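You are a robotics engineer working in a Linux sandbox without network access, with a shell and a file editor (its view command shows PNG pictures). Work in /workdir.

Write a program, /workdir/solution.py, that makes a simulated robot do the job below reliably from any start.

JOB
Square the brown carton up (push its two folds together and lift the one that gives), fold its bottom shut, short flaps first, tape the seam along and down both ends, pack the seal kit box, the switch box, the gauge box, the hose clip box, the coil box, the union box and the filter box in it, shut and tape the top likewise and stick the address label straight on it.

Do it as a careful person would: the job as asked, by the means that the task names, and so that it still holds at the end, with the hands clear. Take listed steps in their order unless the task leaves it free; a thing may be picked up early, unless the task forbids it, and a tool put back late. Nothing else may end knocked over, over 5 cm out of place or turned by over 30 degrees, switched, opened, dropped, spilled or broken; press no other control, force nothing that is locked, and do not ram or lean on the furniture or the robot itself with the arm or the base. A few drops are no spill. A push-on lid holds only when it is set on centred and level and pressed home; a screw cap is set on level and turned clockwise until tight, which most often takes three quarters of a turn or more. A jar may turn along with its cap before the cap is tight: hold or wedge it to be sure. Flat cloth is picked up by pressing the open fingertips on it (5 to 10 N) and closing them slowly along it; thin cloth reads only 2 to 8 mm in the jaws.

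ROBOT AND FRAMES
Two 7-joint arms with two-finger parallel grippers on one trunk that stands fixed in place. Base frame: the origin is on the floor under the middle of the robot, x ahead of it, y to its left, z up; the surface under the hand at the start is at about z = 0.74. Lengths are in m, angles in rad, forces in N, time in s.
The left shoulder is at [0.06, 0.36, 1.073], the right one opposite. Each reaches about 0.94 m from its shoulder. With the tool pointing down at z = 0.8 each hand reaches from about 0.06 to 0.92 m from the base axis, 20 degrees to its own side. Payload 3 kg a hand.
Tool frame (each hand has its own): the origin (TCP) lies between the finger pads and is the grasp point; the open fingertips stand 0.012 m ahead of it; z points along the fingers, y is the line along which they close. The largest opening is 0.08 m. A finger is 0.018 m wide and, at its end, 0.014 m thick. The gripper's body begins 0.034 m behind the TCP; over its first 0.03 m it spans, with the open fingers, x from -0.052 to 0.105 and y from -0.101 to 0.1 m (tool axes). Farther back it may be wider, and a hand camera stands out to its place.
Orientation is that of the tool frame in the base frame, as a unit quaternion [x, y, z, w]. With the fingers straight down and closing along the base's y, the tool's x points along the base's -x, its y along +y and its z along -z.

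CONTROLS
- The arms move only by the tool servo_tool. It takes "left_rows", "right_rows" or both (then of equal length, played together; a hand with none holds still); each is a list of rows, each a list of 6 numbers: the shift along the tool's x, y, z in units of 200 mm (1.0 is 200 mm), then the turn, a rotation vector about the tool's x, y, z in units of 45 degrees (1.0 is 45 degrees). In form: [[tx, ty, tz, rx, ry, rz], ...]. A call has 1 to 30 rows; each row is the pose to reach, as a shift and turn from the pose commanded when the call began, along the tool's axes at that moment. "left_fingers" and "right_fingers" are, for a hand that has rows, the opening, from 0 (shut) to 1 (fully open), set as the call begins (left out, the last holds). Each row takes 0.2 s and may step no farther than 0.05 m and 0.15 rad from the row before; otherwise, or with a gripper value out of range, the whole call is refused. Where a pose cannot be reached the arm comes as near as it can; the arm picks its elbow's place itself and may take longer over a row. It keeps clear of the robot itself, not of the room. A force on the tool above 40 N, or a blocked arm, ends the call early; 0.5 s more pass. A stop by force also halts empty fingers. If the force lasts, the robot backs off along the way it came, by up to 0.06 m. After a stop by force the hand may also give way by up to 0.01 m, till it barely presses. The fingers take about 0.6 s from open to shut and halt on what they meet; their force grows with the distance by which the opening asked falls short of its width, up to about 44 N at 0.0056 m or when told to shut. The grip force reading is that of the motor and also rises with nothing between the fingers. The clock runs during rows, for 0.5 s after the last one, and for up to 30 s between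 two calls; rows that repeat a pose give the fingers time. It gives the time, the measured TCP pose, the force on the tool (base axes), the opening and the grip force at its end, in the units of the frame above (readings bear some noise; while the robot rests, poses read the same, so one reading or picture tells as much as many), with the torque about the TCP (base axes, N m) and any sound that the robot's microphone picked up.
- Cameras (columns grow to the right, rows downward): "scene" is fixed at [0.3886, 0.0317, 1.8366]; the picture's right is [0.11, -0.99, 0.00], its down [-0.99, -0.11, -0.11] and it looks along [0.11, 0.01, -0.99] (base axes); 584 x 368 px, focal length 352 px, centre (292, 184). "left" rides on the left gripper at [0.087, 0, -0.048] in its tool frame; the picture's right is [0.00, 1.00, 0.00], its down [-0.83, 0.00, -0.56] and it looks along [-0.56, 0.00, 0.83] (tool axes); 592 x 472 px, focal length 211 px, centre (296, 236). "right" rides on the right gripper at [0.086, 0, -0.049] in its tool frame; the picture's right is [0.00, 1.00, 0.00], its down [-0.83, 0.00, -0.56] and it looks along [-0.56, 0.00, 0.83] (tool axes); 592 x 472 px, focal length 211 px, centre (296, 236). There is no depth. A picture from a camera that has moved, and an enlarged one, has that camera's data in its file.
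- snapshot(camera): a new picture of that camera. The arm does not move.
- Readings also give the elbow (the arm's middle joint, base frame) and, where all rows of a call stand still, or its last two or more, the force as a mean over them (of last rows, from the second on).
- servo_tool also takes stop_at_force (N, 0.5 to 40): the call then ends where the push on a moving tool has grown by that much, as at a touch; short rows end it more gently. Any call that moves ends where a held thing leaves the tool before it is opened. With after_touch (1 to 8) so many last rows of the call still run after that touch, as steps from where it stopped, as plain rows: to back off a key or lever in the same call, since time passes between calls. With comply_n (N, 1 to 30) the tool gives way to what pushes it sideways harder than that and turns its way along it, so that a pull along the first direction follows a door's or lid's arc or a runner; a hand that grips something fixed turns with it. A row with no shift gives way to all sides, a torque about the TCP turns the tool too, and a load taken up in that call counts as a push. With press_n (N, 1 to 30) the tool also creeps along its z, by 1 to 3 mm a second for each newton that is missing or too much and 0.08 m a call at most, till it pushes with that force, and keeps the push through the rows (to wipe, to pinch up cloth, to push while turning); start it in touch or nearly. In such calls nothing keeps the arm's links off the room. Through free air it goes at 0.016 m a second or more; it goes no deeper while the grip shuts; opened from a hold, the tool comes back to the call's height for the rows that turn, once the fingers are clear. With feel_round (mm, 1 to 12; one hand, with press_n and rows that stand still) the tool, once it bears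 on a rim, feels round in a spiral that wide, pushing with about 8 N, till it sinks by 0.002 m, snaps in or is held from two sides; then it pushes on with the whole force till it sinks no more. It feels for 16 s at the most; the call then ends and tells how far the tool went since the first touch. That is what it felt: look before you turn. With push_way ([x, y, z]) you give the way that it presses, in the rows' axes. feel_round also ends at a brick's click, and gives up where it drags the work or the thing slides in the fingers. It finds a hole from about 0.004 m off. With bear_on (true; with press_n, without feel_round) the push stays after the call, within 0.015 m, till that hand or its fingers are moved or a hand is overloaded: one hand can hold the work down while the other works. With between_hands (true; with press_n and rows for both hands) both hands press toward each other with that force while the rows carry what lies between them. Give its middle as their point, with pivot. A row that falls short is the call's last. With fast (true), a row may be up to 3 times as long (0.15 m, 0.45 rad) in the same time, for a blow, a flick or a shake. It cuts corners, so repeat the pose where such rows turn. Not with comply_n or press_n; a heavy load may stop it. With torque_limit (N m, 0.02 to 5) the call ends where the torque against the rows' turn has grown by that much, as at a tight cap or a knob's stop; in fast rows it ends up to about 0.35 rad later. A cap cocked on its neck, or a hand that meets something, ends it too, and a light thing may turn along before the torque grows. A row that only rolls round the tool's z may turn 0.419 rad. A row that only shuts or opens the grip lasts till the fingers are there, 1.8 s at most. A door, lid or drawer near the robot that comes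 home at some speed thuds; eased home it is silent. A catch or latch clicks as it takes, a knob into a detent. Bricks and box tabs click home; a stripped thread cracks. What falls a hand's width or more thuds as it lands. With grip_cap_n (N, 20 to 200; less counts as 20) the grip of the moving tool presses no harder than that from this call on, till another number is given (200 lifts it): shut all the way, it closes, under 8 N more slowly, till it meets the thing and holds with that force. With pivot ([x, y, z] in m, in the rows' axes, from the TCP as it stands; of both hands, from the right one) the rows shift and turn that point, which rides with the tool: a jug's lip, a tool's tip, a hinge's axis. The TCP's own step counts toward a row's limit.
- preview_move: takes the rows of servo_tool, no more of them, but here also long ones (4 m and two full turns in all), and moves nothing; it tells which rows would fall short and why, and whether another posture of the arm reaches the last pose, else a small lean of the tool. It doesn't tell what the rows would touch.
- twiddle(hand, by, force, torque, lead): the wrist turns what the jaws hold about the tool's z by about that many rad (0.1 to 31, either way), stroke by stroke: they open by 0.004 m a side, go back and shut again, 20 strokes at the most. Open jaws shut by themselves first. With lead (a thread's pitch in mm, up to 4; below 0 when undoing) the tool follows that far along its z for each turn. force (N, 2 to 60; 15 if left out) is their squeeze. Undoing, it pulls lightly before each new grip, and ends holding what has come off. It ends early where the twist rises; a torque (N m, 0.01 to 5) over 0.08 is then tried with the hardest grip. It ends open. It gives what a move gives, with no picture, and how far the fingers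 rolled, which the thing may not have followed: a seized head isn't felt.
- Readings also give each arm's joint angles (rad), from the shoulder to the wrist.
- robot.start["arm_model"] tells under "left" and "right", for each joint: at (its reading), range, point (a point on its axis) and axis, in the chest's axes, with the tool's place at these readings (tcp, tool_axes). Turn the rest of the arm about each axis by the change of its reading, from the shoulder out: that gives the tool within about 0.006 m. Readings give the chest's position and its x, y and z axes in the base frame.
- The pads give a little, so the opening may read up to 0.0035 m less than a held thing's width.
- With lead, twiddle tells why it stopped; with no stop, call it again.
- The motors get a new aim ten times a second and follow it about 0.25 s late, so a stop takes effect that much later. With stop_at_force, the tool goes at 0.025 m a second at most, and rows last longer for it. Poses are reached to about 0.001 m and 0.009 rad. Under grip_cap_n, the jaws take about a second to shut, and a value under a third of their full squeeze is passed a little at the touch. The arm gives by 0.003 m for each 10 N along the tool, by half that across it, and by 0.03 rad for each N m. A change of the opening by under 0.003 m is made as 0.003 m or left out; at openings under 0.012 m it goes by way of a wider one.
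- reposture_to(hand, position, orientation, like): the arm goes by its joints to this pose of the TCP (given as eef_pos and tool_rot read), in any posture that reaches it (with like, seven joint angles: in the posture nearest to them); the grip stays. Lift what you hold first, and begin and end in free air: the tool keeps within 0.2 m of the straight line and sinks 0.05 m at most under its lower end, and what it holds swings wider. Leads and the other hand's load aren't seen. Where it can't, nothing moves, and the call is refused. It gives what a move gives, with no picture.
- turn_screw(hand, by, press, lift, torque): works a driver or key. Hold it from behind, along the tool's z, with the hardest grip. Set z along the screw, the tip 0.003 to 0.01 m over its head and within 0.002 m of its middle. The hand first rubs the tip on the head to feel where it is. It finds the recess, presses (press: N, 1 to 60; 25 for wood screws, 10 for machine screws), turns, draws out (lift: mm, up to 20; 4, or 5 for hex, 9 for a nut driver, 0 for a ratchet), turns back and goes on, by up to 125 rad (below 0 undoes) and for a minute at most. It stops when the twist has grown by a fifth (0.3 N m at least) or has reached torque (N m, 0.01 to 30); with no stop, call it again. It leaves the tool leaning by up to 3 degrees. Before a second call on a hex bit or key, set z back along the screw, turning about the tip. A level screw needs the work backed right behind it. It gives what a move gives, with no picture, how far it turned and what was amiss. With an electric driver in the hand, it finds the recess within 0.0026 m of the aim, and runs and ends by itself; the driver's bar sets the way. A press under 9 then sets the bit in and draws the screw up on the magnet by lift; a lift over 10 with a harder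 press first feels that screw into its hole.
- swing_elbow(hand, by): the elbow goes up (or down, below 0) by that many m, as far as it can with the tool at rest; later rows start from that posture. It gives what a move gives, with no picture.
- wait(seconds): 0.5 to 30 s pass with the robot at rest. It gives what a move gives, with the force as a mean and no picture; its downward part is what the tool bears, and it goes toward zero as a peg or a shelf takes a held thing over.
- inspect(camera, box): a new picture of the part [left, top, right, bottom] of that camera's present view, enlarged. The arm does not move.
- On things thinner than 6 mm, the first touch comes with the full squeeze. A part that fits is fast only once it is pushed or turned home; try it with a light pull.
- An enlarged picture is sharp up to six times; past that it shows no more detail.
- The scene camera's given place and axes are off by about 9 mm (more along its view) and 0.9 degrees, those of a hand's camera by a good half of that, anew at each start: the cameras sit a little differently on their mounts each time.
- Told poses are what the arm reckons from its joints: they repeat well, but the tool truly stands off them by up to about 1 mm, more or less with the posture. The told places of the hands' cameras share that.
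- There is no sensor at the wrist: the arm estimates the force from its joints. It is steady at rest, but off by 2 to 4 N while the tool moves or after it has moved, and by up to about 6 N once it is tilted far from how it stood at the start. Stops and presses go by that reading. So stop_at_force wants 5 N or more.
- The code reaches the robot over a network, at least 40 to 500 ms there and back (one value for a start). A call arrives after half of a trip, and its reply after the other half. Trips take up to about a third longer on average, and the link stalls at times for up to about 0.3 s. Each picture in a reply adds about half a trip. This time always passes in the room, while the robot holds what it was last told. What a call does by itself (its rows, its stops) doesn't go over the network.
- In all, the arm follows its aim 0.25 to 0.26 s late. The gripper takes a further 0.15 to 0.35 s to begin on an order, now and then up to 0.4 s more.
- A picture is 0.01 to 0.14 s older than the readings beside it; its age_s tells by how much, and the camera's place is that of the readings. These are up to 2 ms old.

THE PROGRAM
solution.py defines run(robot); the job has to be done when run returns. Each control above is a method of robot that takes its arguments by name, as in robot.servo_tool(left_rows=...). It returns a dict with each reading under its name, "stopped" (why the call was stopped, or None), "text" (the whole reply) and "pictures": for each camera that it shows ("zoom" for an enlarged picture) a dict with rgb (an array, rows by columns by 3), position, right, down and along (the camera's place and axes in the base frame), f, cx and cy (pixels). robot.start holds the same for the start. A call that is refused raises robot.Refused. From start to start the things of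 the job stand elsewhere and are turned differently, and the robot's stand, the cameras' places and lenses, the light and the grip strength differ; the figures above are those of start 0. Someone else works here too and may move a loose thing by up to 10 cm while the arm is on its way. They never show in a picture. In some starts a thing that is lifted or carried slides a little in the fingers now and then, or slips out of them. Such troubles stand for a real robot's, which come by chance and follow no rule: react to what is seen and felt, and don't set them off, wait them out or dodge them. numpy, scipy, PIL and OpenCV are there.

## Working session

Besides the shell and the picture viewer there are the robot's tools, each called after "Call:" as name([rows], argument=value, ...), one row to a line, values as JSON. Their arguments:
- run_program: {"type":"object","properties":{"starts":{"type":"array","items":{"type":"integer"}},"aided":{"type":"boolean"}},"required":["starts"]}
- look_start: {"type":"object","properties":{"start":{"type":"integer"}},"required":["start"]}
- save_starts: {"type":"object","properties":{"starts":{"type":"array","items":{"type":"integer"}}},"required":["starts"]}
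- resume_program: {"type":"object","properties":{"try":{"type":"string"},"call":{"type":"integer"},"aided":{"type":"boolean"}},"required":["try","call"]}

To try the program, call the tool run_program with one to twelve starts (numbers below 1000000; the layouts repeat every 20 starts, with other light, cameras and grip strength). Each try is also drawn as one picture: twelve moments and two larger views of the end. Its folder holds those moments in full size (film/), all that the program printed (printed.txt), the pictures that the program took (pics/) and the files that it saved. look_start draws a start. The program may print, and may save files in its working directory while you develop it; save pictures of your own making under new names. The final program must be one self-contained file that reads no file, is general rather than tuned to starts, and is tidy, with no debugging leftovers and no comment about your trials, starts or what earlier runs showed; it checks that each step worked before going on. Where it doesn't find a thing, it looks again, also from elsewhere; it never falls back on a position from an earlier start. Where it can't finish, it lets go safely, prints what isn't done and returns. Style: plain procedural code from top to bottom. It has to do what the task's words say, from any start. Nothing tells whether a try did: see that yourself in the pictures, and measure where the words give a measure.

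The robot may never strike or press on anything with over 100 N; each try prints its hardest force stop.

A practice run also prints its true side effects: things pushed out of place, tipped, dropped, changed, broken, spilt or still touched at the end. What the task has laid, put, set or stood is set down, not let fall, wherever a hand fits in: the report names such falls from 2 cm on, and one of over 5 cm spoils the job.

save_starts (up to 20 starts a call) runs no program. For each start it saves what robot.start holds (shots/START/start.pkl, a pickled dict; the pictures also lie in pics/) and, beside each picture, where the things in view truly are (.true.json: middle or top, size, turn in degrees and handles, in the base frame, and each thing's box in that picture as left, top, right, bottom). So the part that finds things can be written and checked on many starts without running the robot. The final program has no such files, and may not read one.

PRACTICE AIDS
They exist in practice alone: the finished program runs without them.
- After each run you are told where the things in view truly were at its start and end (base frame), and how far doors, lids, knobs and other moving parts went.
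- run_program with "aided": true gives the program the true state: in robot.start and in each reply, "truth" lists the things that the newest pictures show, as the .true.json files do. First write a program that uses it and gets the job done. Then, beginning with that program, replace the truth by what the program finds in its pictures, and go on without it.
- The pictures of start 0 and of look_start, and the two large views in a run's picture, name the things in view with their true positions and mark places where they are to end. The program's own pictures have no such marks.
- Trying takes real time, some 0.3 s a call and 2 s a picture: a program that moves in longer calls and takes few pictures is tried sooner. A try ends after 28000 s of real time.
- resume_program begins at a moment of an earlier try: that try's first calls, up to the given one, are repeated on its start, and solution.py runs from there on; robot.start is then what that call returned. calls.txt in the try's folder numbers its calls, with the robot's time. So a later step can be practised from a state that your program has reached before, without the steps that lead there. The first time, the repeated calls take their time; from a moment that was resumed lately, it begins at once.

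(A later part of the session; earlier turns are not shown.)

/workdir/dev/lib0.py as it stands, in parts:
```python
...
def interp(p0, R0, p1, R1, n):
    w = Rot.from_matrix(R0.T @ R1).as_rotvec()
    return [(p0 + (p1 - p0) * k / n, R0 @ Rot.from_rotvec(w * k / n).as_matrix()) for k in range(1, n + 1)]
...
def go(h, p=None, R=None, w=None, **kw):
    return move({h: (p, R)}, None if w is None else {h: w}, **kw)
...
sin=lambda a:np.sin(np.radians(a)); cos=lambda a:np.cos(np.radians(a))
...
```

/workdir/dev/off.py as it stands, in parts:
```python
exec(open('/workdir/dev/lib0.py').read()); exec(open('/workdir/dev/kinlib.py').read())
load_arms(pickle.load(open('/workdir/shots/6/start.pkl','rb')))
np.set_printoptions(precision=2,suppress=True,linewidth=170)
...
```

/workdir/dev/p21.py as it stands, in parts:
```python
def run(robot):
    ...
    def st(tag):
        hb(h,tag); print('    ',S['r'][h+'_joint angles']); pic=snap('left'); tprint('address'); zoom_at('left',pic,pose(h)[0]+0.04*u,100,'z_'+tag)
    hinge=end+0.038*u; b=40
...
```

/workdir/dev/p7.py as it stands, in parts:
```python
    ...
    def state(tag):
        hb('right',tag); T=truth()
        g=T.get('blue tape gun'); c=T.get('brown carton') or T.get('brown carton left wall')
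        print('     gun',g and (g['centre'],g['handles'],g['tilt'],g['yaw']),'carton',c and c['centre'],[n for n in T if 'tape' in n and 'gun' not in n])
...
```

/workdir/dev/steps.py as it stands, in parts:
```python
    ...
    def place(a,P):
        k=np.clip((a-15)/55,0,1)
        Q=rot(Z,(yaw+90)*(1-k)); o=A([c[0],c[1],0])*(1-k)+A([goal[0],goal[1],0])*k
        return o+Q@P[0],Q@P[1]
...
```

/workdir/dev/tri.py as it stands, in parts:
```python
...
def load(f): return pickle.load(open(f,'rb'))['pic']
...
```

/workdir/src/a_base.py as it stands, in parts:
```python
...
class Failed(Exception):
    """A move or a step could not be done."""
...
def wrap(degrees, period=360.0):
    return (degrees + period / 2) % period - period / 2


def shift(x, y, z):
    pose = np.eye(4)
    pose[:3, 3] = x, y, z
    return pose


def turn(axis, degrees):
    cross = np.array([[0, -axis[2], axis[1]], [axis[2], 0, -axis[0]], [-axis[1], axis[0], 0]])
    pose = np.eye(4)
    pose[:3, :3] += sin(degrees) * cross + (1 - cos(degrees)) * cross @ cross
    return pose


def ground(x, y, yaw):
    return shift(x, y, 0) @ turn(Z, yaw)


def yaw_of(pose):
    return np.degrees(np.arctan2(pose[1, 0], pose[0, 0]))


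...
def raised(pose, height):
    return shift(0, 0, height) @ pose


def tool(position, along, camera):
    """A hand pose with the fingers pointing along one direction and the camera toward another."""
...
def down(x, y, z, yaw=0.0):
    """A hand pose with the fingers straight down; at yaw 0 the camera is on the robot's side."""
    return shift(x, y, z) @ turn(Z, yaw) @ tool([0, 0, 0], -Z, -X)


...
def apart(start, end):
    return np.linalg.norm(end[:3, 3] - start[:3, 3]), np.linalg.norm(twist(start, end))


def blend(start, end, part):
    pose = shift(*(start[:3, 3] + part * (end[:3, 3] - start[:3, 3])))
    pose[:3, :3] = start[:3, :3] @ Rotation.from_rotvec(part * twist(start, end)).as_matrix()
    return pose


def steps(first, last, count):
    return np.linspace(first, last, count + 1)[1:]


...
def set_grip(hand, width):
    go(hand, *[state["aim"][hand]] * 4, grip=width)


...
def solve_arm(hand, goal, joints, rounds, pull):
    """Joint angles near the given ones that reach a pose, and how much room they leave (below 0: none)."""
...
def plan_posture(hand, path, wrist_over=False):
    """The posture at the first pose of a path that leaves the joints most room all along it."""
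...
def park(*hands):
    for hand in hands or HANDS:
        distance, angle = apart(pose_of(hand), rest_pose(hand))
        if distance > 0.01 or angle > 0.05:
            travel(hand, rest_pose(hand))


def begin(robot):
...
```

```bash
cd /workdir; cat > src/c_steps.py <<'E'

# ---------------------------------------------------------------- the carton's walls

def both(pose_for, *values):
    """Paths for the two hands from a function of the hand's side and each of the values."""
    return {hand: [pose_for(side, value) for value in values] for hand, side in HANDS.items()}


def travel_both(paths):
    for hand, path in paths.items():
        travel(hand, *path)


def slide_flat(flat, goal):
    """Move the flat carton over the table under the right hand's fingertips."""
    press = down(0, -0.085, TABLE + 0.0225, 0)
    travel("right", raised(flat @ press, 0.15), flat @ press, goal @ press)
    go("right", raised(flat @ press, 0.02), flat @ press, step=[0.045, 0.004], grip=0.08)
    go("right", goal @ press, step=0.008)
    go("right", raised(goal @ press, 0.2))


def square_up(flat, goal):
    """Squeeze the two folds together, lift the right one, and bend the walls past square so that they stay."""
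    def frame(angle):
        return blend(flat, goal, np.clip((angle - 15) / 55, 0, 1))

    def lifting(angle, squeeze, lean=0):
        fold = shift(0, -HALF_LONG - 0.17 * cos(angle) - CARD * sin(angle) + squeeze,
                     TABLE + 0.0036 + 0.17 * sin(angle))
        return frame(angle) @ fold @ turn(X, -lean) @ down(0, -0.0125, 0.0055)

    def backing(angle, squeeze):
        climb = max(angle, 48)
        across = 0.066 * (cos(48) - cos(climb)) + CARD * (sin(climb) - sin(48))
        up = 0.066 * (sin(climb) - sin(48)) + CARD * (cos(climb) - cos(48)) + np.interp(angle, [10, 20], [0, 0.001])
        return frame(angle) @ down(0, HALF_LONG + 0.009 - squeeze + across, TABLE + 0.0126 + up, -90)

    def bending(angle, lean, depth):
        edge = shift(0, -0.0305 - 0.17 * cos(angle), TABLE + 0.007 + 0.17 * sin(angle) - depth)
        return goal @ edge @ turn(X, -lean) @ down(0, -0.095, -0.034)

    def fingers(side, angle, squeeze=None):
        squeeze = np.interp(angle, [10, 20, 40], [0.0108, 0.0034, 0.0013]) if squeeze is None else squeeze
        return backing(angle, squeeze) if side > 0 else lifting(angle, squeeze)

    wide = both(lambda side, height: raised(fingers(side, 2, -0.006), height), 0.12, 0.012, 0)
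    opened = both(fingers, *steps(2, 20, 12), *steps(20, 86, 16))
    travel_both({hand: wide[hand] + opened[hand][-1:] for hand in HANDS})
    move(wide, step=[0.045, 0.03, 0.002], grip=0)
    move(both(fingers, 2), step=0.003)
    move(opened)
    go("right", lifting(86, 0.0013, 20), bending(86, 28, 0.013), step=[0.006, 0.003])
    left = state["aim"]["left"]
    go("left", shift(0, 0.04, 0.06) @ left, shift(0, 0.17, 0.2) @ left)
    go("right", *[bending(angle, np.interp(angle, [100, 125], [28, 35]), np.interp(angle, [100, 140], [0.013, 0.005]))
                  for angle in steps(86, 133, 16)])
    call("wait", seconds=20)
    go("right", *[bending(angle, 35, 0.003) for angle in steps(133, 88.5, 24)])
    right = state["aim"]["right"]
    go("right", raised(right, 0.02), shift(0, -0.08, 0.12) @ right, step=[0.005, 0.045])
    park()


def clamp(middle, roll, half_gap):
    """Both hands' poses, nearly level, with their fingertips on either side of a point."""
    return {hand: middle @ turn(Y, roll) @ shift(0, side * half_gap, 0)
            @ tool([0, 0, 0], [0, -side * cos(10), -sin(10)], Z) @ shift(-0.006, 0, -0.012)
            for hand, side in HANDS.items()}


def clamp_paths(*stations):
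    return {hand: [clamp(*station)[hand] for station in stations] for hand in HANDS}


def quarter_turn(start, end, rolls, half_width, lift, spread):
    """Clamp the carton between the hands, lift it, roll it by a right angle and set it down."""
    first, last = rolls
    tight, near, loose = half_width - 0.005, half_width + 0.008, half_width + 0.035
    top = blend(raised(start, lift), raised(end, lift), 0)
    top[2, 3] = max(start[2, 3], end[2, 3]) + lift
    over = raised(end, top[2, 3] - end[2, 3])
    move(clamp_paths((start, first, loose), (start, first, near), (start, first, tight)),
         step=[0.045, 0.012, 0.002], grip=spread)
    move(clamp_paths((raised(start, 0.02), first, tight), (top, first, tight)), step=[0.008, 0.02])
    move(clamp_paths(*[(blend(top, over, part), first + part * (last - first), tight) for part in steps(0, 1, 16)]))
    move(clamp_paths((raised(end, 0.012), last, tight), (end, last, tight), (end, last, near), (end, last, loose)),
         step=[0.02, 0.002, 0.004, 0.015])


def tip_over(start, end, rolls, half_width, lift, spread=0.06):
    """One quarter turn, from the hands' waiting places and back."""
    wide = half_width + 0.08
    course = clamp_paths((raised(start, 0.17), rolls[0], wide), (start, rolls[0], half_width),
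                         (raised(end, lift), np.mean(rolls), half_width), (end, rolls[1], half_width))
    travel_both(course)
    quarter_turn(start, end, rolls, half_width, lift, spread)
    move(clamp_paths((raised(end, 0.17), rolls[1], wide)))
    park()


def stand_up(sleeve, goal):
    """Turn the lying sleeve so that the flaps which point at the robot point up."""
    height = TABLE + 0.138
    above_middle = height - TABLE - HALF_SHORT - CARD
    tip_over(sleeve @ shift(-0.008, -0.003, height), goal @ shift(above_middle, 0, TABLE + 0.144),
             (-45, 45), HALF_LONG + CARD, 0.075)


def turn_on_end(carton, goal):
    tip_over(carton @ shift(0.03, 0, TABLE + 0.136), goal @ shift(0, 0, TABLE + 0.1535),
             (45, -45), HALF_SHORT + CARD, 0.06)


def turn_upright(on_end, goal):
    tip_over(on_end @ shift(0.035, 0, TABLE + 0.1685), goal @ shift(-0.045, 0, TABLE + 0.0875),
             (85, -5), HALF_SHORT + CARD, 0.045)


def swivel(carton, goal, rim):
    """Pinch an upright long flap with the left hand and slide the carton round to a new place."""
    options = []
    for side in (1, -1):
        for yaw in (0, 180):
            pinch = down(0, side * (HALF_SHORT + CARD / 2), rim + FLAP - 0.014, yaw)
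            path = [raised(carton @ pinch, 0.1)] + [blend(carton, goal, part) @ pinch for part in (0, 0.5, 1)]
            options.append((plan_posture("left", path)[0], len(options), pinch, path))
    pinch, path = max(options)[2:]
    travel("left", *path)
    go("left", path[0], path[1], step=0.02, grip=0.045)
    set_grip("left", 0)
    distance, angle = apart(carton, goal)
    go("left", *[blend(carton, goal, part) @ pinch for part in steps(0, 1, 2 + int(angle / 0.09 + distance / 0.015))])
    set_grip("left", 0.045)
    go("left", raised(goal @ pinch, 0.12))
    park()


# ---------------------------------------------------------------- flaps

def flap_push(frame, hinge, side, angle, reach, gap=0.0, along=0.0):
    """Shut fingers, leaning outward, on the outside of a flap whose hinge runs along the frame's x."""
    half_width, height = hinge
    hand = tool([0, 0, 0], [0, -side, -1], -X)
    normal = np.array([0, side * cos(angle), sin(angle)])
    clear = CARD + gap + 0.012 * abs(normal @ hand[:3, 2]) + 0.0115 * abs(normal @ hand[:3, 1])
    point = [along, side * (half_width - reach * sin(angle)), height + reach * cos(angle)] + clear * normal
    return frame @ shift(*point) @ hand


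def fold_pair(frame, hinge, along, furthest, seconds):
    """Fold two opposite flaps together, hold them till the creases take, and let them rise again."""
    def push(side, angle, gap=0.0):
        return flap_push(frame, hinge, side, angle, np.interp(angle, [45, 90, 135], [0.061, 0.05, 0.04]), gap, along)

    hover = both(lambda side, height: raised(push(side, 0, 0.07), height), 0.11)
    course = both(push, 0, furthest)
    travel_both({hand: hover[hand] + course[hand] for hand in HANDS})
    move(both(lambda side, gap: push(side, 0, gap), 0.03, 0.008), step=[0.045, 0.015], grip=0)
    move(both(push, *steps(-4, furthest, 26)))
    call("wait", seconds=seconds)
    move(both(push, *steps(furthest, 30, 10)))
    move(hover)
    park()


def fold_short_flaps(carton, rim, seconds):
    across = carton @ turn(Z, 90 if yaw_of(carton) < 0 else -90)
    fold_pair(across, (HALF_LONG, rim - CARD), 0.028, 110, seconds)


def fold_long_flaps(carton, rim):
    fold_pair(carton, (HALF_SHORT, rim), 0.0, 92, 10)


def crease_short_flaps(carton):
    """Bend both short flaps far into the empty carton with the gripper's body, so that they rest level."""
    def at(height):
        return carton @ down(0, -CAMERA_OFFSET, BOTTOM_RIM + height - 0.034, -90)

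    travel("left", at(0.2), at(-0.047))
    go("left", at(0.12), at(0.05), at(-0.0465), step=[0.045, 0.012, 0.005], grip=0)
    call("wait", seconds=15)
    go("left", at(0.015), at(0.2), step=[0.004, 0.03])
    park()


def fold_top_long_flaps(carton):
    """The left hand keeps the short flaps down till the right one has brought a long flap over them."""
    def holding(height, back=0.0):
        hand = tool([0, -0.006, TOP_RIM + 0.0137 + height], [0, -sin(27), -cos(27)], -Y)
        return carton @ hand @ shift(0, 0, -back)

    def leading(angle, gap=0.0):
        lean = np.interp(angle, [50, 85], [80, 45])
        hand = tool([0, 0, 0], [0, sin(lean), -cos(lean)], Z)
        normal = np.array([0, -cos(angle), sin(angle)])
        reach = np.interp(angle, [0, 20, 40, 50, 70], [0.07, 0.065, 0.052, 0.046, 0.05])
        clear = CARD + gap + 0.012 * abs(normal @ hand[:3, 2]) + 0.008 * abs(normal @ hand[:3, 0])
        return carton @ shift(*([0.05, reach * sin(angle) - HALF_SHORT, TOP_RIM + reach * cos(angle)] + clear * normal)) @ hand

    def following(angle, gap=0.0):
        return flap_push(carton, (HALF_SHORT, TOP_RIM), 1, angle, np.interp(angle, [45, 90], [0.065, 0.05]), gap, -0.03)

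    travel("left", holding(0.15), holding(0))
    go("left", holding(0.045), holding(-0.004), step=[0.02, 0.005], grip=0.08)
    travel("right", raised(leading(0, 0.08), 0.12), leading(0), leading(90))
    go("right", leading(0, 0.05), leading(0, 0.008), step=[0.045, 0.015], grip=0.08)
    go("right", *[leading(angle) for angle in steps(-4, 50, 16)])
    go("left", holding(0.01), holding(0.03, 0.02), holding(0.16, 0.03), step=[0.005, 0.01, 0.04])
    go("right", *[leading(angle) for angle in steps(50, 90, 10)], leading(90, -0.004))
    travel("left", raised(following(0, 0.07), 0.13), following(0), following(90))
    go("left", following(0, 0.03), following(0, 0.008), step=[0.045, 0.015], grip=0)
    go("left", *[following(angle) for angle in steps(-4, 92, 24)])
    call("wait", seconds=10)
    angles = steps(90, 30, 10)
    move({"left": [following(angle) for angle in angles] + [raised(following(0, 0.05), 0.12)],
          "right": [leading(angle) for angle in angles] + [raised(leading(0, 0.05), 0.14)]})
    park()


# ---------------------------------------------------------------- tape

def gun_grasp(gun):
    return gun @ down(GUN_GRIP, 0, TABLE + 0.027)


def take_gun(gun):
    grasp = gun_grasp(gun)
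    travel("right", raised(grasp, 0.25), grasp)
    go("right", raised(grasp, 0.04), grip=0.05)
    if go("right", grasp, step=0.006, touch=12):
        raise Failed("the fingers met something beside the tape gun's handle")
    set_grip("right", 0)
    go("right", raised(grasp, 0.04), raised(grasp, 0.36), step=[0.01, 0.04])


def return_gun(gun):
    grasp = gun_grasp(gun)
    go("right", raised(grasp, 0.36), raised(grasp, 0.03), step=0.035)
    go("right", raised(grasp, -0.003), step=0.004, touch=8)
    set_grip("right", 0.05)
    go("right", raised(grasp, 0.25))
    park("right")


def steadying(carton, top, height):
    """The left hand's open fingertips on the left edge of the shut carton."""
    return carton @ tool([0.02, 0.074, top + 0.0135 + height], [0, -sin(22), -cos(22)], Y)


def run_tape(carton, rim):
    """Roll tape up the far end, along the seam and down the near end, and tip the blade through it."""
    top, end = rim + CARD, HALF_LONG + CARD + ROLLER_RADIUS

    def gun(x, height, lean):
        roller = tool([x, 0, top + height], Y, [-cos(lean), 0, sin(lean)])
        return carton @ roller @ shift(ROLLER[0] - GUN_GRIP, -ROLLER[1], 0)

    def holding(height):
        return carton @ down(-0.08, 0, top + 0.012 + height)

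    def roll(*stations):
        go("right", *[gun(*station[:3]) for station in stations], step=[station[3] for station in stations])

    on_top = ROLLER_RADIUS
    travel("left", holding(0.16), holding(0))
    go("left", holding(0.06), holding(-0.008), step=[0.03, 0.005], grip=0.08)
    roll((end + 0.035, 0.1, 92, 0.03), (end + 0.015, -0.055, 92, 0.02), (end - 0.008, -0.055, 92, 0.004))
    roll((end - 0.008, -0.008, 92, 0.006), (end - 0.004, on_top + 0.006, 92, 0.004),
         (0.114, on_top + 0.004, 92, 0.004), (0.114, on_top, 92, 0.002))
    roll((0.025, on_top, 98, 0.008))
    go("left", holding(0.03), carton @ down(-0.08, 0.14, top + 0.11), step=[0.01, 0.04])
    go("left", carton @ shift(-0.05, 0.09, 0) @ np.linalg.inv(carton) @ steadying(carton, top, 0.1),
       steadying(carton, top, 0.02), steadying(carton, top, -0.009), step=[0.045, 0.03, 0.003], grip=0.06)
    roll((-0.04, on_top, 70, 0.008), (-0.116, on_top - 0.001, 45, 0.006))
    roll((-end - 0.014, on_top + 0.002, 30, 0.005), (-end - 0.014, -0.014, 12, 0.005), (0.001 - end, -0.014, 12, 0.003))
    roll((0.001 - end, -0.04, 12, 0.005), (0.001 - end, -0.072, 24, 0.005))
    roll((-0.002 - end, -0.072, 52, 0.004), (-0.03 - end, -0.072, 50, 0.005), (-0.04 - end, 0.06, 70, 0.02))
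    go("left", steadying(carton, top, 0.03), carton @ shift(0, 0.1, 0) @ np.linalg.inv(carton) @ steadying(carton, top, 0.15),
       step=[0.01, 0.045])
    park("left")


# ---------------------------------------------------------------- boxes

def box_grasps(name, box):
    """The ways to take a box across its width, offset so that it lands in its lane."""
    size, (_, lane_y, _, _, _) = BOXES[name]["size"], BOXES[name]["stow"]
    yaws = (0, 180) if size[0] - size[1] > 0.003 else (0, 90, 180, 270)
    return [box @ turn(Z, yaw) @ down(CAMERA_OFFSET - lane_y, 0, TABLE + size[2]) for yaw in yaws]


def upright_path(start, end, first_yaw, last_yaw):
    """Level poses from one point to another, turning about the vertical between two given yaws."""
    count = 1 + int(abs(last_yaw - first_yaw) / 45)
    return [down(*(start[:3, 3] + part * (end[:3, 3] - start[:3, 3])), first_yaw + part * (last_yaw - first_yaw))
            for part in steps(0, 1, count)]


def hand_yaw(pose):
    """The yaw of an upright left hand, unwrapped to the range of its wrist."""
    return wrap(yaw_of(pose @ np.linalg.inv(down(0, 0, 0))) + 70) - 70


def stow_box(name, grasp, carton):
    """Carry the held box into the carton, set it down in its lane and push it to the end if it goes there."""
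    (_, width, height), (lane, _, lean, support, push) = BOXES[name]["size"], BOXES[name]["stow"]

    def at(x, z, tilt=0):
        return carton @ shift(x, lane * CAMERA_OFFSET, z) @ turn(Y, tilt) @ down(0, 0, 0, 90 * lane)

    x = -0.031 if lean else 0.0
    low = max(TABLE + 0.033 + 0.002 * bool(lean), TABLE + support + height * cos(lean) + width / 2 * sin(lean) + 0.002)
    clear = TABLE + 0.265
    above = raised(grasp, clear - grasp[2, 3])
    go("left", raised(grasp, 0.03), above, step=[0.015, 0.04])
    go("left", *upright_path(above, at(x, clear), hand_yaw(grasp), yaw_of(carton) + 90 * lane), at(x, clear, lean), step=0.04)
    go("left", at(x, TABLE + 0.19, lean), at(x, low + 0.015, lean), at(x, low, lean), step=[0.03, 0.02, 0.004])
    set_grip("left", width + 0.012)
    go("left", at(x + 0.02 * sin(lean), low + 0.025, lean), step=0.01)
    if push:
        go("left", at(0.003, TABLE + support + height + 0.025), step=0.02)
        set_grip("left", 0)
        go("left", at(0.003, TABLE + 0.034), at(-0.006, TABLE + 0.034), step=[0.01, 0.004])
        for gap in steps(0, push, 4):
            go("left", grip=gap)
        go("left", at(0, TABLE + 0.06), step=0.01)
        x, lean = 0.0, 0
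    go("left", at(x, clear, lean), step=0.03)


# ---------------------------------------------------------------- label

def label_pinch(label, back=0.0, height=0.0):
    tip = tool([-0.034 - back, 0, FEEDER_TOP + 0.018 + height], [cos(40), 0, -sin(40)], -Y)
    return label @ tip @ shift(0, 0, -0.012)


def take_label(label):
    """Pinch the end that overhangs the feeder and lift the label off."""
    travel("right", label_pinch(label, 0.03, 0.08), label_pinch(label, 0.03), label_pinch(label), wrist_over=True)
    go("right", label_pinch(label, 0.03), label_pinch(label, 0, -0.008), label_pinch(label), step=[0.03, 0.008, 0.004], grip=0.05)
    set_grip("right", 0)
    go("right", label_pinch(label, 0, 0.03), label_pinch(label, 0, 0.17), step=[0.006, 0.025])


def lay_label(carton):
    """Touch the label's far end down, unroll it toward the hand and draw the fingers off the glue."""
    top = TOP_RIM + CARD

    def at(x, height):
        crease = tool([x - 0.015, -0.044, top + height], [cos(60), 0, -sin(60)], -Y)
        return carton @ crease @ shift(0, 0, -0.034)

    travel("right", at(0.03, 0.17), at(0.04, 0.07), at(-0.04, 0), wrist_over=True)
    travel("left", steadying(carton, top, 0.14), steadying(carton, top, 0))
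    go("left", steadying(carton, top, 0.02), steadying(carton, top, -0.008), step=[0.04, 0.003], grip=0.06)
    go("right", *[at(0.076 - 0.076 * cos(angle), 0.076 * sin(angle) + 0.002) for angle in steps(70, 0, 18)], step=0.02)
    set_grip("right", 0.03)
    go("right", at(-0.015, -0.004), at(-0.04, 0.03), at(-0.04, 0.15), step=[0.004, 0.006, 0.03])
    go("left", steadying(carton, top, 0.03), steadying(carton, top, 0.15), step=[0.01, 0.045])
    park()


def press_label(label):
    """Dab the label down from end to end."""
    def at(x, height):
        return label @ down(x, 0, TOP_RIM + CARD + 0.012 + height)

    travel("right", at(0.046, 0.15), at(0.046, 0), at(-0.046, 0))
    go("right", at(0.046, 0.015), grip=0.035)
    for x in (0.046, 0.028, 0, -0.028, -0.046):
        go("right", at(x, 0.012), at(x, -0.004), at(x, -0.004), at(x, 0.012), step=[0.02, 0.004, 0.004, 0.008])
    go("right", at(-0.046, 0.15))
    park()

E
cat > src/b_const.py <<'E'

# ---------------------------------------------------------------- the things

CARD, FLAP = 0.0035, 0.086
HALF_LONG, HALF_SHORT = 0.12, 0.0853
BOTTOM_RIM, TOP_RIM = TABLE + 0.1865, TABLE + 0.1025    # height of the long flaps' creases, for either end up
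CAMERA_OFFSET = 0.0265                                  # a hand fits in the carton this far off its middle
GUN_GRIP, ROLLER, ROLLER_RADIUS = 0.055, (0.2327, -0.0364), 0.0115    # from the middle of the gun's handle
FEEDER_TOP = TABLE + 0.075

# "stow": the lane, the box's distance from the seam, the hand's lean, the height of what the box
# rests on, and the opening to which the fingers spread to push the box to the carton's end.
BOXES = {
    "seal kit box": {"size": (0.090, 0.052, 0.024), "stow": (1, 0.032, 25, 0.0035, 0)},
    "switch box": {"size": (0.072, 0.042, 0.028), "stow": (1, 0.036, 25, 0.031, 0.08)},
    "gauge box": {"size": (0.055, 0.055, 0.036), "stow": (-1, 0.047, 25, 0.0035, 0.066)},
    "hose clip box": {"size": (0.060, 0.048, 0.030), "stow": (-1, 0.037, 0, 0.0035, 0)},
    "coil box": {"size": (0.052, 0.046, 0.040), "stow": (1, 0.034, 0, 0.0035, 0)},
    "union box": {"size": (0.058, 0.040, 0.026), "stow": (1, 0.034, 0, 0.0435, 0)},
    "filter box": {"size": (0.042, 0.042, 0.038), "stow": (-1, 0.034, 0, 0.0335, 0)},
}

E
cat > dev/o.py <<'E'
import pickle,types,time,sys
for f in ('a_base','b_const','c_steps'): exec(open('/workdir/src/%s.py'%f).read())
np.set_printoptions(precision=2,suppress=True,linewidth=170)
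begin(types.SimpleNamespace(start=pickle.load(open('/workdir/shots/6/start.pkl','rb'))))
# kinematic dry run: follow every move with the local IK
Q={h:np.array(state['reply'][h+'_joint angles']) for h in HANDS}; LOW={}
def note(h,r,tag):
    if r<LOW.get(h,(9,))[0]: LOW[h]=(round(float(r),2),tag,Q[h].copy())
def move(paths,step=0.045,grip=None,touch=None):
    for h,path in paths.items():
        for k,P in enumerate(path):
            a=state['aim'][h]; d,an=apart(a,P)
            for part in steps(0,1,1+int(max(d/0.06,an/0.25))):
                Q[h],r=solve_arm(h,blend(a,P,part),Q[h],5,0.1); note(h,r,tuple(np.round(P[:3,3],2).tolist()))
            state['aim'][h]=P
    return False
def travel(h,*path,wrist_over=False):
    r,q=plan_posture(h,path,wrist_over)
    if q is None: print('  NO POSTURE',h,path[0][:3,3]); return
    Q[h]=q; state['aim'][h]=path[0]
def call(*a,**k): pass
def pose_of(h): return state['aim'][h]
def rep(tag):
    print(tag,*['%s %s'%(h[0],v) for h,v in sorted(LOW.items())]); LOW.clear()
E
cat > /tmp/a.py <<'E'
exec(open('/workdir/dev/o.py').read())
for spot in ((0.525,-0.16),(0.5,-0.22),(0.535,-0.12)):
    state['spot']=spot; G=lambda yaw,dx=0:ground(spot[0]+dx,spot[1],yaw); print(spot); park()
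    square_up(ground(0.56,-0.06,0),G(0)); rep('square')
    stand_up(G(0),G(0)); rep('stand')
    fold_short_flaps(G(90),BOTTOM_RIM,1); rep('shorts')
    swivel(G(90),G(30),BOTTOM_RIM); rep('swivel')
    crease_short_flaps(G(30)); rep('crease')
    fold_long_flaps(G(30),BOTTOM_RIM); rep('longs')
    gun=ground(0.487,-0.53,5); take_gun(gun); run_tape(G(30),BOTTOM_RIM); return_gun(gun); rep('tape')
    turn_on_end(G(30),G(0,-0.02)); rep('end')
    turn_upright(G(0,-0.02),G(-20)); rep('upright')
    for n in list(BOXES)[:5]:
        g=down(0.55,0.25,0.77,-60); travel('left',g); stow_box(n,g,G(-20)); rep(n)
    T=lambda yaw:ground(0.525,-0.07,yaw)
    swivel(G(-20),T(-90),TOP_RIM); rep('swivel'); state['spot']=(0.525,-0.07)
    fold_short_flaps(T(-90),TOP_RIM,1); rep('shorts')
    swivel(T(90),T(30),TOP_RIM); rep('swivel')
    fold_top_long_flaps(T(30)); rep('toplongs')
    take_gun(gun); run_tape(T(30),TOP_RIM); return_gun(gun); rep('tape')
    take_label(ground(0.79,-0.3,0)); rep('take'); lay_label(T(30)); rep('lay'); press_label(T(30)@shift(0,-0.044,0)); rep('press')
E
time python3 /tmp/a.py
```

```text
(0.525, -0.16)
square l (0.45, (0.56, 0.08, 0.87), array([ 0.54,  0.37, -0.02,  2.13,  0.01,  0.64, -1.06])) r (0.45, (0.56, -0.37, 0.88), array([ 0.08,  0.19, -0.09,  2.4 ,  0.03,  0.55, -0.04]))
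stand l (0.45, (0.52, 0.01, 0.88), array([ 0.29,  0.18,  0.04,  2.4 ,  1.89,  1.22, -0.26])) r (0.45, (0.52, -0.33, 0.88), array([-0.44,  0.23, -0.02,  2.32,  1.22,  1.65, -0.24]))
shorts l (0.45, (0.55, 0.01, 0.98), array([ 0.44,  0.08,  0.02,  2.18,  1.07,  0.81, -0.29])) r (0.45, (0.55, -0.33, 0.98), array([-0.2 , -0.01, -0.03,  2.24,  0.81,  1.26, -0.63]))
swivel l (0.45, (0.44, -0.16, 1.1), array([ 0.91,  0.28,  0.03,  1.63, -0.01,  1.23, -0.62]))
crease l (0.38, (0.54, -0.18, 1.09), array([ 0.85,  0.58,  0.  ,  1.18, -0.  ,  1.38, -0.2 ]))
longs l (0.19, (0.44, -0.01, 1.1), array([ 0.95, -0.1 , -0.05,  2.43,  1.23,  0.11,  0.24])) r (0.45, (0.59, -0.28, 0.99), array([-0.07,  0.29, -0.03,  1.8 ,  0.62,  1.58, -0.79]))
tape l (0.39, (0.51, -0.09, 0.93), array([ 0.94,  0.31, -0.14,  2.16,  0.42,  0.32, -0.61])) r (0.29, (0.71, -0.05, 1.21), array([-0.03,  0.82,  0.18,  0.91,  1.18,  2.03,  1.26]))
end l (0.34, (0.5, -0.06, 0.87), array([0.53, 0.48, 0.09, 2.31, 2.52, 1.13, 0.96])) r (0.45, (0.62, -0.26, 0.87), array([-0.07,  0.85, -0.18,  1.3 ,  1.01,  2.21,  1.48]))
  NO POSTURE left [0.54 0.02 1.08]
  NO POSTURE right [ 0.54 -0.34  1.08]
upright l (0.03, (0.54, -0.06, 0.95), array([0.32, 0.53, 0.12, 2.03, 1.74, 1.37, 2.05])) r (0.11, (0.54, -0.26, 0.95), array([-0.07,  0.46, -0.16,  2.14,  1.26,  1.81,  1.97]))
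seal kit box l (0.03, (0.5, -0.12, 1.0), array([ 0.84,  0.39, -0.02,  1.71,  0.01,  1.04,  2.05]))
switch box l (0.03, (0.5, -0.12, 1.0), array([ 0.84,  0.39, -0.02,  1.71,  0.01,  1.04,  2.05]))
gauge box l (0.29, (0.49, -0.17, 1.0), array([ 0.69,  0.82,  0.25,  0.99,  0.04,  1.72, -1.02]))
hose clip box l (0.45, (0.55, 0.25, 0.8), array([ 0.07,  0.4 ,  0.13,  2.37, -0.13,  0.38, -0.73]))
coil box l (0.07, (0.53, -0.14, 1.0), array([ 0.86,  0.48, -0.06,  1.57,  0.03,  1.09,  2.01]))
swivel l (0.45, (0.55, -0.08, 1.01), array([ 0.75,  0.39, -0.03,  1.68,  0.01,  1.07,  0.37]))
shorts l (0.45, (0.55, 0.1, 0.9), array([ 0.29,  0.14,  0.01,  2.29,  1.15,  0.83, -0.58])) r (0.45, (0.55, -0.24, 0.9), array([-0.  ,  0.1 , -0.01,  2.34,  0.99,  1.01, -0.7 ]))
swivel l (0.45, (0.61, -0.07, 1.01), array([ 0.67,  0.52, -0.  ,  1.48,  0.  ,  1.14, -0.91]))
toplongs l (0.19, (0.42, 0.05, 1.03), array([ 0.94, -0.28, -0.11,  2.65,  1.54,  0.13, -0.15])) r (0.45, (0.64, -0.18, 0.91), array([-0.03,  0.76, -0.03,  1.44,  1.08,  1.92,  0.8 ]))
tape l (0.22, (0.51, 0.0, 0.88), array([ 1.16,  0.01, -0.42,  2.58,  0.59,  0.22, -0.86])) r (0.27, (0.71, 0.04, 1.12), array([0.14, 1.  , 0.24, 0.86, 1.31, 1.76, 1.32]))
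take r (0.3, (0.75, -0.3, 1.01), array([ 1.18,  0.71, -1.1 ,  1.95,  1.84,  0.26, -2.81]))
lay l (0.26, (0.51, 0.0, 0.85), array([ 0.58,  0.38,  0.16,  2.33,  0.69,  0.1 , -1.01])) r (-0.01, (0.48, -0.14, 1.03), array([ 0.46, -0.12,  0.09,  2.77,  0.43, -0.03, -1.98]))
press r (0.45, (0.59, -0.09, 0.87), array([ 0.5 ,  0.26, -0.02,  2.02,  0.01,  0.86, -0.05]))
(0.5, -0.22)
square l (0.45, (0.56, 0.08, 0.87), array([ 0.54,  0.37, -0.02,  2.13,  0.01,  0.64, -1.06])) r (0.45, (0.5, -0.37, 0.92), array([-0.03, -0.06,  0.02,  2.59,  0.  ,  0.61, -0.02]))
stand l (0.45, (0.49, -0.05, 0.88), array([ 0.43,  0.18,  0.05,  2.39,  2.03,  1.14, -0.29])) r (0.45, (0.49, -0.39, 0.88), array([-0.58,  0.25, -0.03,  2.28,  1.1 ,  1.74, -0.26]))
shorts l (0.45, (0.53, -0.05, 0.98), array([ 0.56,  0.1 ,  0.03,  2.17,  1.1 ,  0.71, -0.22])) r (0.45, (0.53, -0.39, 0.98), array([-0.33, -0.03, -0.04,  2.24,  0.74,  1.35, -0.7 ]))
swivel l (0.45, (0.41, -0.22, 1.1), array([ 0.99,  0.4 ,  0.04,  1.45, -0.02,  1.29, -0.54]))
crease l (0.23, (0.51, -0.24, 1.09), array([ 0.92,  0.76,  0.01,  0.88, -0.  ,  1.5 , -0.12]))
longs l (0.13, (0.43, -0.1, 0.99), array([ 0.97, -0.01,  0.07,  2.37,  1.38,  0.01,  0.18])) r (0.45, (0.57, -0.34, 0.99), array([-0.17,  0.24, -0.04,  1.86,  0.56,  1.62, -0.88]))
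tape l (0.42, (0.43, -0.26, 1.0), array([ 1.17,  0.59, -0.19,  1.28,  0.11,  1.28,  1.5 ])) r (0.36, (0.23, -0.38, 0.99), array([-0.46,  0.02, -0.21,  2.68,  0.41,  1.98, -1.19]))
end l (0.2, (0.48, -0.12, 0.87), array([0.63, 0.52, 0.12, 2.23, 2.66, 1.07, 0.92])) r (0.45, (0.59, -0.32, 0.87), array([-0.15,  0.82, -0.19,  1.35,  0.91,  2.26,  1.39]))
  NO POSTURE left [ 0.51 -0.04  1.08]
  NO POSTURE right [ 0.51 -0.4   1.08]
upright l (0.04, (0.51, -0.12, 0.95), array([0.39, 0.55, 0.18, 2.  , 1.82, 1.28, 2.03])) r (0.15, (0.51, -0.32, 0.95), array([-0.17,  0.45, -0.2 ,  2.16,  1.14,  1.88,  1.93]))
seal kit box l (-0.01, (0.48, -0.18, 1.0), array([ 0.98,  0.49, -0.08,  1.56,  0.04,  1.1 ,  2.08]))
switch box l (-0.01, (0.48, -0.18, 1.0), array([ 0.98,  0.49, -0.08,  1.56,  0.04,  1.1 ,  2.08]))
gauge box l (-0.46, (0.49, -0.24, 1.0), array([ 0.94,  1.73, -0.03,  0.1 ,  0.04,  2.41, -0.95]))
hose clip box l (0.39, (0.49, -0.24, 1.0), array([ 0.79,  0.71,  0.24,  1.22, -0.17,  1.24, -0.89]))
coil box l (0.0, (0.51, -0.2, 1.0), array([ 0.96,  0.58, -0.09,  1.41,  0.06,  1.15,  2.08]))
swivel l (0.45, (0.53, -0.14, 1.01), array([ 0.84,  0.47, -0.03,  1.56,  0.01,  1.11,  0.46]))
shorts l (0.45, (0.55, 0.1, 0.9), array([ 0.29,  0.14,  0.01,  2.29,  1.15,  0.83, -0.58])) r (0.45, (0.55, -0.24, 0.9), array([-0.  ,  0.1 , -0.01,  2.34,  0.99,  1.01, -0.7 ]))
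swivel l (0.45, (0.61, -0.07, 1.01), array([ 0.67,  0.52, -0.  ,  1.48,  0.  ,  1.14, -0.91]))
toplongs l (0.19, (0.42, 0.05, 1.03), array([ 0.94, -0.28, -0.11,  2.65,  1.54,  0.13, -0.15])) r (0.45, (0.64, -0.18, 0.91), array([-0.03,  0.76, -0.03,  1.44,  1.08,  1.92,  0.8 ]))
tape l (0.22, (0.51, 0.0, 0.88), array([ 1.16,  0.01, -0.42,  2.58,  0.59,  0.22, -0.86])) r (0.27, (0.71, 0.04, 1.12), array([0.14, 1.  , 0.24, 0.86, 1.31, 1.76, 1.32]))
take r (0.3, (0.75, -0.3, 1.01), array([ 1.18,  0.71, -1.1 ,  1.95,  1.84,  0.26, -2.81]))
lay l (0.26, (0.51, 0.0, 0.85), array([ 0.58,  0.38,  0.16,  2.33,  0.69,  0.1 , -1.01])) r (-0.01, (0.48, -0.14, 1.03), array([ 0.46, -0.12,  0.09,  2.77,  0.43, -0.03, -1.98]))
press r (0.45, (0.59, -0.09, 0.87), array([ 0.5 ,  0.26, -0.02,  2.02,  0.01,  0.86, -0.05]))
(0.535, -0.12)
square l (0.45, (0.56, 0.08, 0.87), array([ 0.54,  0.37, -0.02,  2.13,  0.01,  0.64, -1.06])) r (0.45, (0.56, -0.37, 0.88), array([ 0.08,  0.19, -0.09,  2.4 ,  0.03,  0.55, -0.04]))
stand l (0.45, (0.53, 0.05, 0.88), array([ 0.2 ,  0.18,  0.03,  2.4 ,  1.8 ,  1.28, -0.25])) r (0.45, (0.53, -0.29, 0.88), array([-0.36,  0.22, -0.01,  2.35,  1.3 ,  1.6 , -0.23]))
shorts l (0.45, (0.56, 0.05, 0.98), array([ 0.36,  0.06,  0.01,  2.2 ,  1.04,  0.87, -0.33])) r (0.45, (0.56, -0.29, 0.98), array([-0.12, -0.01, -0.03,  2.24,  0.84,  1.21, -0.58]))
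swivel l (0.45, (0.45, -0.12, 1.1), array([ 0.86,  0.19,  0.03,  1.75, -0.01,  1.2 , -0.68]))
crease l (0.44, (0.55, -0.14, 1.09), array([ 0.8 ,  0.49,  0.  ,  1.33, -0.  ,  1.32, -0.25]))
longs l (0.21, (0.49, -0.05, 0.99), array([ 0.84,  0.14,  0.01,  2.24,  1.69,  0.14, -0.26])) r (0.45, (0.6, -0.24, 0.99), array([-0.01,  0.31, -0.03,  1.78,  0.65,  1.55, -0.74]))
tape l (0.37, (0.52, -0.05, 0.93), array([ 0.94,  0.27, -0.19,  2.22,  0.51,  0.32, -0.74])) r (0.19, (0.72, -0.01, 1.21), array([0.08, 0.97, 0.24, 0.74, 1.34, 1.85, 1.48]))
end l (0.42, (0.49, 0.01, 0.87), array([ 0.51,  0.01, -0.04,  2.62,  2.32,  1.08,  1.16])) r (0.45, (0.63, -0.22, 0.87), array([-0.02,  0.86, -0.17,  1.29,  1.06,  2.17,  1.52]))
  NO POSTURE left [0.55 0.06 1.08]
  NO POSTURE right [ 0.55 -0.3   1.08]
upright l (0.03, (0.55, -0.02, 0.95), array([0.28, 0.52, 0.08, 2.05, 1.69, 1.43, 2.05])) r (0.08, (0.55, -0.22, 0.95), array([-0.01,  0.47, -0.13,  2.14,  1.33,  1.76,  1.99]))
seal kit box l (0.08, (0.51, -0.08, 1.0), array([ 0.76,  0.32,  0.01,  1.81, -0.01,  1.01,  2.  ]))
switch box l (0.08, (0.51, -0.08, 1.0), array([ 0.76,  0.32,  0.01,  1.81, -0.01,  1.01,  2.  ]))
gauge box l (0.38, (0.5, -0.13, 1.0), array([ 0.63,  0.71,  0.23,  1.18,  0.05,  1.65, -1.08]))
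hose clip box l (0.45, (0.55, 0.25, 0.8), array([ 0.07,  0.4 ,  0.13,  2.37, -0.13,  0.38, -0.73]))
coil box l (0.11, (0.54, -0.1, 1.0), array([ 0.78,  0.41, -0.03,  1.68,  0.02,  1.05,  1.97]))
swivel l (0.45, (0.51, -0.2, 1.01), array([ 0.92,  0.58, -0.03,  1.38,  0.02,  1.18,  0.54]))
shorts l (0.45, (0.55, 0.1, 0.9), array([ 0.29,  0.14,  0.01,  2.29,  1.15,  0.83, -0.58])) r (0.45, (0.55, -0.24, 0.9), array([-0.  ,  0.1 , -0.01,  2.34,  0.99,  1.01, -0.7 ]))
swivel l (0.45, (0.61, -0.07, 1.01), array([ 0.67,  0.52, -0.  ,  1.48,  0.  ,  1.14, -0.91]))
toplongs l (0.19, (0.42, 0.05, 1.03), array([ 0.94, -0.28, -0.11,  2.65,  1.54,  0.13, -0.15])) r (0.45, (0.64, -0.18, 0.91), array([-0.03,  0.76, -0.03,  1.44,  1.08,  1.92,  0.8 ]))
tape l (0.22, (0.51, 0.0, 0.88), array([ 1.16,  0.01, -0.42,  2.58,  0.59,  0.22, -0.86])) r (0.27, (0.71, 0.04, 1.12), array([0.14, 1.  , 0.24, 0.86, 1.31, 1.76, 1.32]))
take r (0.3, (0.75, -0.3, 1.01), array([ 1.18,  0.71, -1.1 ,  1.95,  1.84,  0.26, -2.81]))
lay l (0.26, (0.51, 0.0, 0.85), array([ 0.58,  0.38,  0.16,  2.33,  0.69,  0.1 , -1.01])) r (-0.01, (0.48, -0.14, 1.03), array([ 0.46, -0.12,  0.09,  2.77,  0.43, -0.03, -1.98]))
press r (0.45, (0.59, -0.09, 0.87), array([ 0.5 ,  0.26, -0.02,  2.02,  0.01,  0.86, -0.05]))
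real	0m27.255s
user	0m26.849s
sys	0m0.131s
```

```bash
cd /workdir; python3 - <<'E'
import re
s=open('src/c_steps.py').read()
a=s.index('def turn_on_end'); b=s.index('def swivel')
s=s[:a]+'''def turn_on_end(carton, goal):
    tip_over(carton @ shift(-0.03, 0, TABLE + 0.136), goal @ shift(0, 0, TABLE + 0.1535),
             (-45, 45), HALF_SHORT + CARD, 0.06)


def turn_upright(on_end, goal):
    tip_over(on_end @ shift(-0.035, 0, TABLE + 0.1685), goal @ shift(0.045, 0, TABLE + 0.0875),
             (-85, 5), HALF_SHORT + CARD, 0.045)


'''+s[b:]
s=s.replace('''at(x, clear), hand_yaw(grasp), yaw_of(carton) + 90 * lane), at(x, clear, lean), step=0.04)
    go("left", at(x, TABLE + 0.19, lean), at(x, low + 0.015, lean), at(x, low, lean), step=[0.03, 0.02, 0.004])''','''at(0, clear), hand_yaw(grasp), yaw_of(carton) + 90 * lane), step=0.04)
    go("left", at(0, TABLE + 0.16), at(x, low + 0.05, lean), at(x, low + 0.015, lean), at(x, low, lean),
       step=[0.03, 0.012, 0.02, 0.004])''')
s=s.replace('''        x, lean = 0.0, 0
    go("left", at(x, clear, lean), step=0.03)''','''    elif lean:
        go("left", at(x, low + 0.05, lean), step=0.02)
    go("left", at(0, TABLE + 0.16), at(0, clear), step=[0.015, 0.03])''')
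open('src/c_steps.py','w').write(s)
E
cat > /tmp/a.py <<'E'
exec(open('/workdir/dev/o.py').read())
for spot in ((0.525,-0.15),(0.48,-0.19),(0.54,-0.18)):
    state['spot']=spot; G=lambda yaw,dx=0:ground(spot[0]+dx,spot[1],yaw); print(spot); park()
    turn_on_end(G(30),G(0,0.02)); rep('end')
    for y in (0,-15,-25):
      turn_upright(G(0,0.02),G(y)); rep('upright')
      for n in list(BOXES)[1:3]:
        g=down(0.55,0.25,0.77,-60); travel('left',g); stow_box(n,g,G(y)); rep(n)
for yaw in (30,20,0):
  for b in (60,65,70):
    T=ground(0.525,-0.07,yaw); top=0.846
    def at(x, height):
        return T @ tool([x - 0.015, -0.044, top + height], [cos(b), 0, -sin(b)], -Y) @ shift(0, 0, -0.034)
    print(yaw,b,plan_posture('right',[at(0.03,0.17),at(0.04,0.07),at(-0.04,0)],True),plan_posture('right',[at(0.05,0.12),at(0.04,0.07),at(-0.04,0)],True))
E
time python3 /tmp/a.py
```

```text
(0.525, -0.15)
  NO POSTURE left [ 0.41 -0.01  1.04]
end l (-0.05, (0.45, -0.07, 0.87), array([ 0.7 ,  0.4 ,  0.09,  2.47,  2.86,  1.17, -0.79])) r (0.45, (0.57, -0.28, 0.87), array([-0.2 ,  0.58, -0.08,  1.77,  1.01,  1.95, -0.17]))
upright l (0.45, (0.51, -0.01, 0.91), array([ 0.35,  0.13,  0.03,  2.43,  2.03,  1.26, -0.97])) r (0.45, (0.51, -0.29, 0.91), array([-0.34,  0.13, -0.04,  2.44,  1.39,  1.68, -0.92]))
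switch box l (-0.07, (0.52, -0.12, 1.0), array([ 1.04,  0.45, -0.28,  1.64,  0.13,  1.07,  2.08]))
gauge box l (0.39, (0.5, -0.18, 0.81), array([ 0.71,  0.98,  0.13,  1.2 ,  0.21,  1.28, -0.86]))
upright l (0.45, (0.51, -0.01, 0.91), array([ 0.35,  0.13,  0.03,  2.43,  2.03,  1.26, -0.97])) r (0.45, (0.51, -0.29, 0.91), array([-0.34,  0.13, -0.04,  2.44,  1.39,  1.68, -0.92]))
switch box l (0.0, (0.53, -0.12, 1.0), array([ 0.86,  0.45, -0.07,  1.62,  0.04,  1.08,  2.08]))
gauge box l (0.36, (0.5, -0.17, 0.81), array([ 0.75,  1.  ,  0.11,  1.15,  0.13,  1.37, -1.06]))
upright l (0.45, (0.51, -0.01, 0.91), array([ 0.35,  0.13,  0.03,  2.43,  2.03,  1.26, -0.97])) r (0.39, (0.49, -0.33, 0.99), array([-0.33, -0.04, -0.07,  2.65,  1.5 ,  1.41,  0.63]))
switch box l (0.14, (0.54, -0.13, 1.0), array([ 0.78,  0.46,  0.02,  1.6 , -0.01,  1.08,  1.94]))
gauge box l (0.35, (0.49, -0.16, 0.81), array([ 0.77,  1.01,  0.1 ,  1.13,  0.08,  1.41, -1.19]))
(0.48, -0.19)
  NO POSTURE left [ 0.37 -0.05  1.04]
end l (-0.1, (0.39, -0.09, 0.87), array([ 0.86,  0.36,  0.07,  2.57,  2.86,  1.22, -0.82])) r (0.45, (0.52, -0.32, 0.87), array([-0.27,  0.5 , -0.09,  1.89,  0.92,  1.98, -0.25]))
upright l (0.45, (0.47, -0.05, 0.91), array([ 0.49,  0.08,  0.02,  2.49,  2.16,  1.21, -1.02])) r (0.45, (0.47, -0.33, 0.91), array([-0.47,  0.08, -0.06,  2.5 ,  1.26,  1.75, -0.95]))
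switch box l (-0.09, (0.48, -0.16, 1.0), array([ 1.17,  0.45, -0.33,  1.64,  0.16,  1.07,  2.08]))
gauge box l (0.39, (0.46, -0.22, 0.81), array([ 0.79,  0.98,  0.15,  1.21,  0.22,  1.25, -0.79]))
upright l (0.45, (0.47, -0.05, 0.91), array([ 0.49,  0.08,  0.02,  2.49,  2.16,  1.21, -1.02])) r (0.45, (0.47, -0.33, 0.91), array([-0.47,  0.08, -0.06,  2.5 ,  1.26,  1.75, -0.95]))
switch box l (-0.03, (0.49, -0.16, 1.0), array([ 0.98,  0.45, -0.11,  1.62,  0.06,  1.08,  2.08]))
gauge box l (0.36, (0.45, -0.21, 0.81), array([ 0.82,  1.01,  0.13,  1.14,  0.15,  1.35, -0.99]))
upright l (0.45, (0.47, -0.05, 0.91), array([ 0.49,  0.08,  0.02,  2.49,  2.16,  1.21, -1.02])) r (0.32, (0.44, -0.37, 0.99), array([-0.47, -0.1 , -0.1 ,  2.71,  1.35,  1.48,  0.61]))
switch box l (0.05, (0.49, -0.17, 1.0), array([ 0.85,  0.46,  0.04,  1.6 , -0.02,  1.08,  2.03]))
gauge box l (0.35, (0.45, -0.2, 0.81), array([ 0.84,  1.02,  0.12,  1.12,  0.1 ,  1.4 , -1.12]))
(0.54, -0.18)
  NO POSTURE left [ 0.43 -0.04  1.04]
end l (-0.05, (0.47, -0.11, 0.95), array([ 0.54,  0.29,  0.29,  2.35,  2.86,  0.92, -0.81])) r (0.45, (0.58, -0.31, 0.87), array([-0.25,  0.64, -0.07,  1.67,  0.99,  2.  , -0.15]))
upright l (0.45, (0.53, -0.04, 0.91), array([ 0.39,  0.19,  0.04,  2.34,  2.07,  1.22, -0.96])) r (0.45, (0.53, -0.32, 0.91), array([-0.39,  0.19, -0.05,  2.35,  1.35,  1.71, -0.9 ]))
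switch box l (-0.06, (0.54, -0.15, 1.0), array([ 1.08,  0.56, -0.34,  1.47,  0.2 ,  1.14,  2.08]))
gauge box l (0.23, (0.52, -0.21, 0.81), array([ 0.75,  1.15,  0.12,  0.88,  0.21,  1.42, -0.82]))
upright l (0.45, (0.53, -0.04, 0.91), array([ 0.39,  0.19,  0.04,  2.34,  2.07,  1.22, -0.96])) r (0.45, (0.53, -0.32, 0.91), array([-0.39,  0.19, -0.05,  2.35,  1.35,  1.71, -0.9 ]))
switch box l (0.0, (0.55, -0.15, 1.0), array([ 0.9 ,  0.56, -0.12,  1.45,  0.07,  1.14,  2.08]))
gauge box l (0.18, (0.51, -0.2, 0.81), array([ 0.78,  1.2 ,  0.1 ,  0.78,  0.14,  1.53, -1.03]))
upright l (0.45, (0.53, -0.04, 0.91), array([ 0.39,  0.19,  0.04,  2.34,  2.07,  1.22, -0.96])) r (0.45, (0.53, -0.32, 0.91), array([-0.39,  0.19, -0.05,  2.35,  1.35,  1.71, -0.9 ]))
switch box l (0.14, (0.55, -0.16, 1.0), array([ 0.82,  0.57, -0.01,  1.42,  0.01,  1.15,  1.94]))
gauge box l (0.15, (0.51, -0.19, 0.81), array([ 0.8 ,  1.22,  0.09,  0.74,  0.09,  1.59, -1.17]))
30 60 (np.float64(0.3121592215231986), array([ 2.21,  0.72, -1.78,  2.39,  1.27,  0.71, -2.47])) (np.float64(0.24075227117441889), array([ 2.02,  0.55, -1.51,  2.35,  1.27,  0.49, -2.51]))
30 65 (np.float64(0.26351894390306085), array([ 2.17,  0.72, -1.77,  2.34,  1.14,  0.79, -2.38])) (np.float64(0.21451130163370663), array([ 1.99,  0.59, -1.52,  2.31,  1.14,  0.6 , -2.4 ]))
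30 70 (np.float64(0.288527569251506), array([ 2.12,  0.7 , -1.76,  2.29,  1.02,  0.87, -2.3 ])) (np.float64(0.25409833630405004), array([ 1.95,  0.61, -1.52,  2.27,  1.03,  0.71, -2.31]))
20 60 (np.float64(0.2545873628498482), array([ 2.25,  0.75, -1.78,  2.42,  1.2 ,  0.64, -2.23])) (np.float64(0.12009687267084604), array([ 1.12,  0.  , -0.68,  2.49, -0.33,  0.14, -1.17]))
20 65 (np.float64(0.21372460866316895), array([ 2.21,  0.74, -1.78,  2.37,  1.08,  0.74, -2.15])) (np.float64(0.11841800431371771), array([ 1.  ,  0.01, -0.53,  2.44, -0.17,  0.27, -1.3 ]))
20 70 (np.float64(0.29062905118612603), array([ 2.16,  0.74, -1.77,  2.31,  1.  ,  0.85, -2.1 ])) (np.float64(0.2398608191004561), array([ 2.  ,  0.62, -1.54,  2.3 ,  0.98,  0.67, -2.09]))
0 60 (np.float64(0.2573095177662381), array([ 0.24, -0.2 ,  0.26,  2.51, -0.51,  0.4 , -0.64])) (np.float64(0.253970830592982), array([ 0.33, -0.04,  0.11,  2.47, -0.75,  0.32, -0.45]))
0 65 (np.float64(0.23654067057347836), array([ 0.33, -0.18,  0.18,  2.46, -0.38,  0.5 , -0.76])) (np.float64(0.23346698777305094), array([ 0.4 , -0.03,  0.07,  2.44, -0.52,  0.39, -0.65]))
0 70 (np.float64(0.376622060028168), array([ 2.21,  0.82, -1.79,  2.34,  0.91,  0.86, -1.68])) (np.float64(0.34784877704891476), array([ 2.07,  0.71, -1.59,  2.34,  0.9 ,  0.68, -1.67]))
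real	0m12.181s
user	0m11.955s
sys	0m0.125s
```

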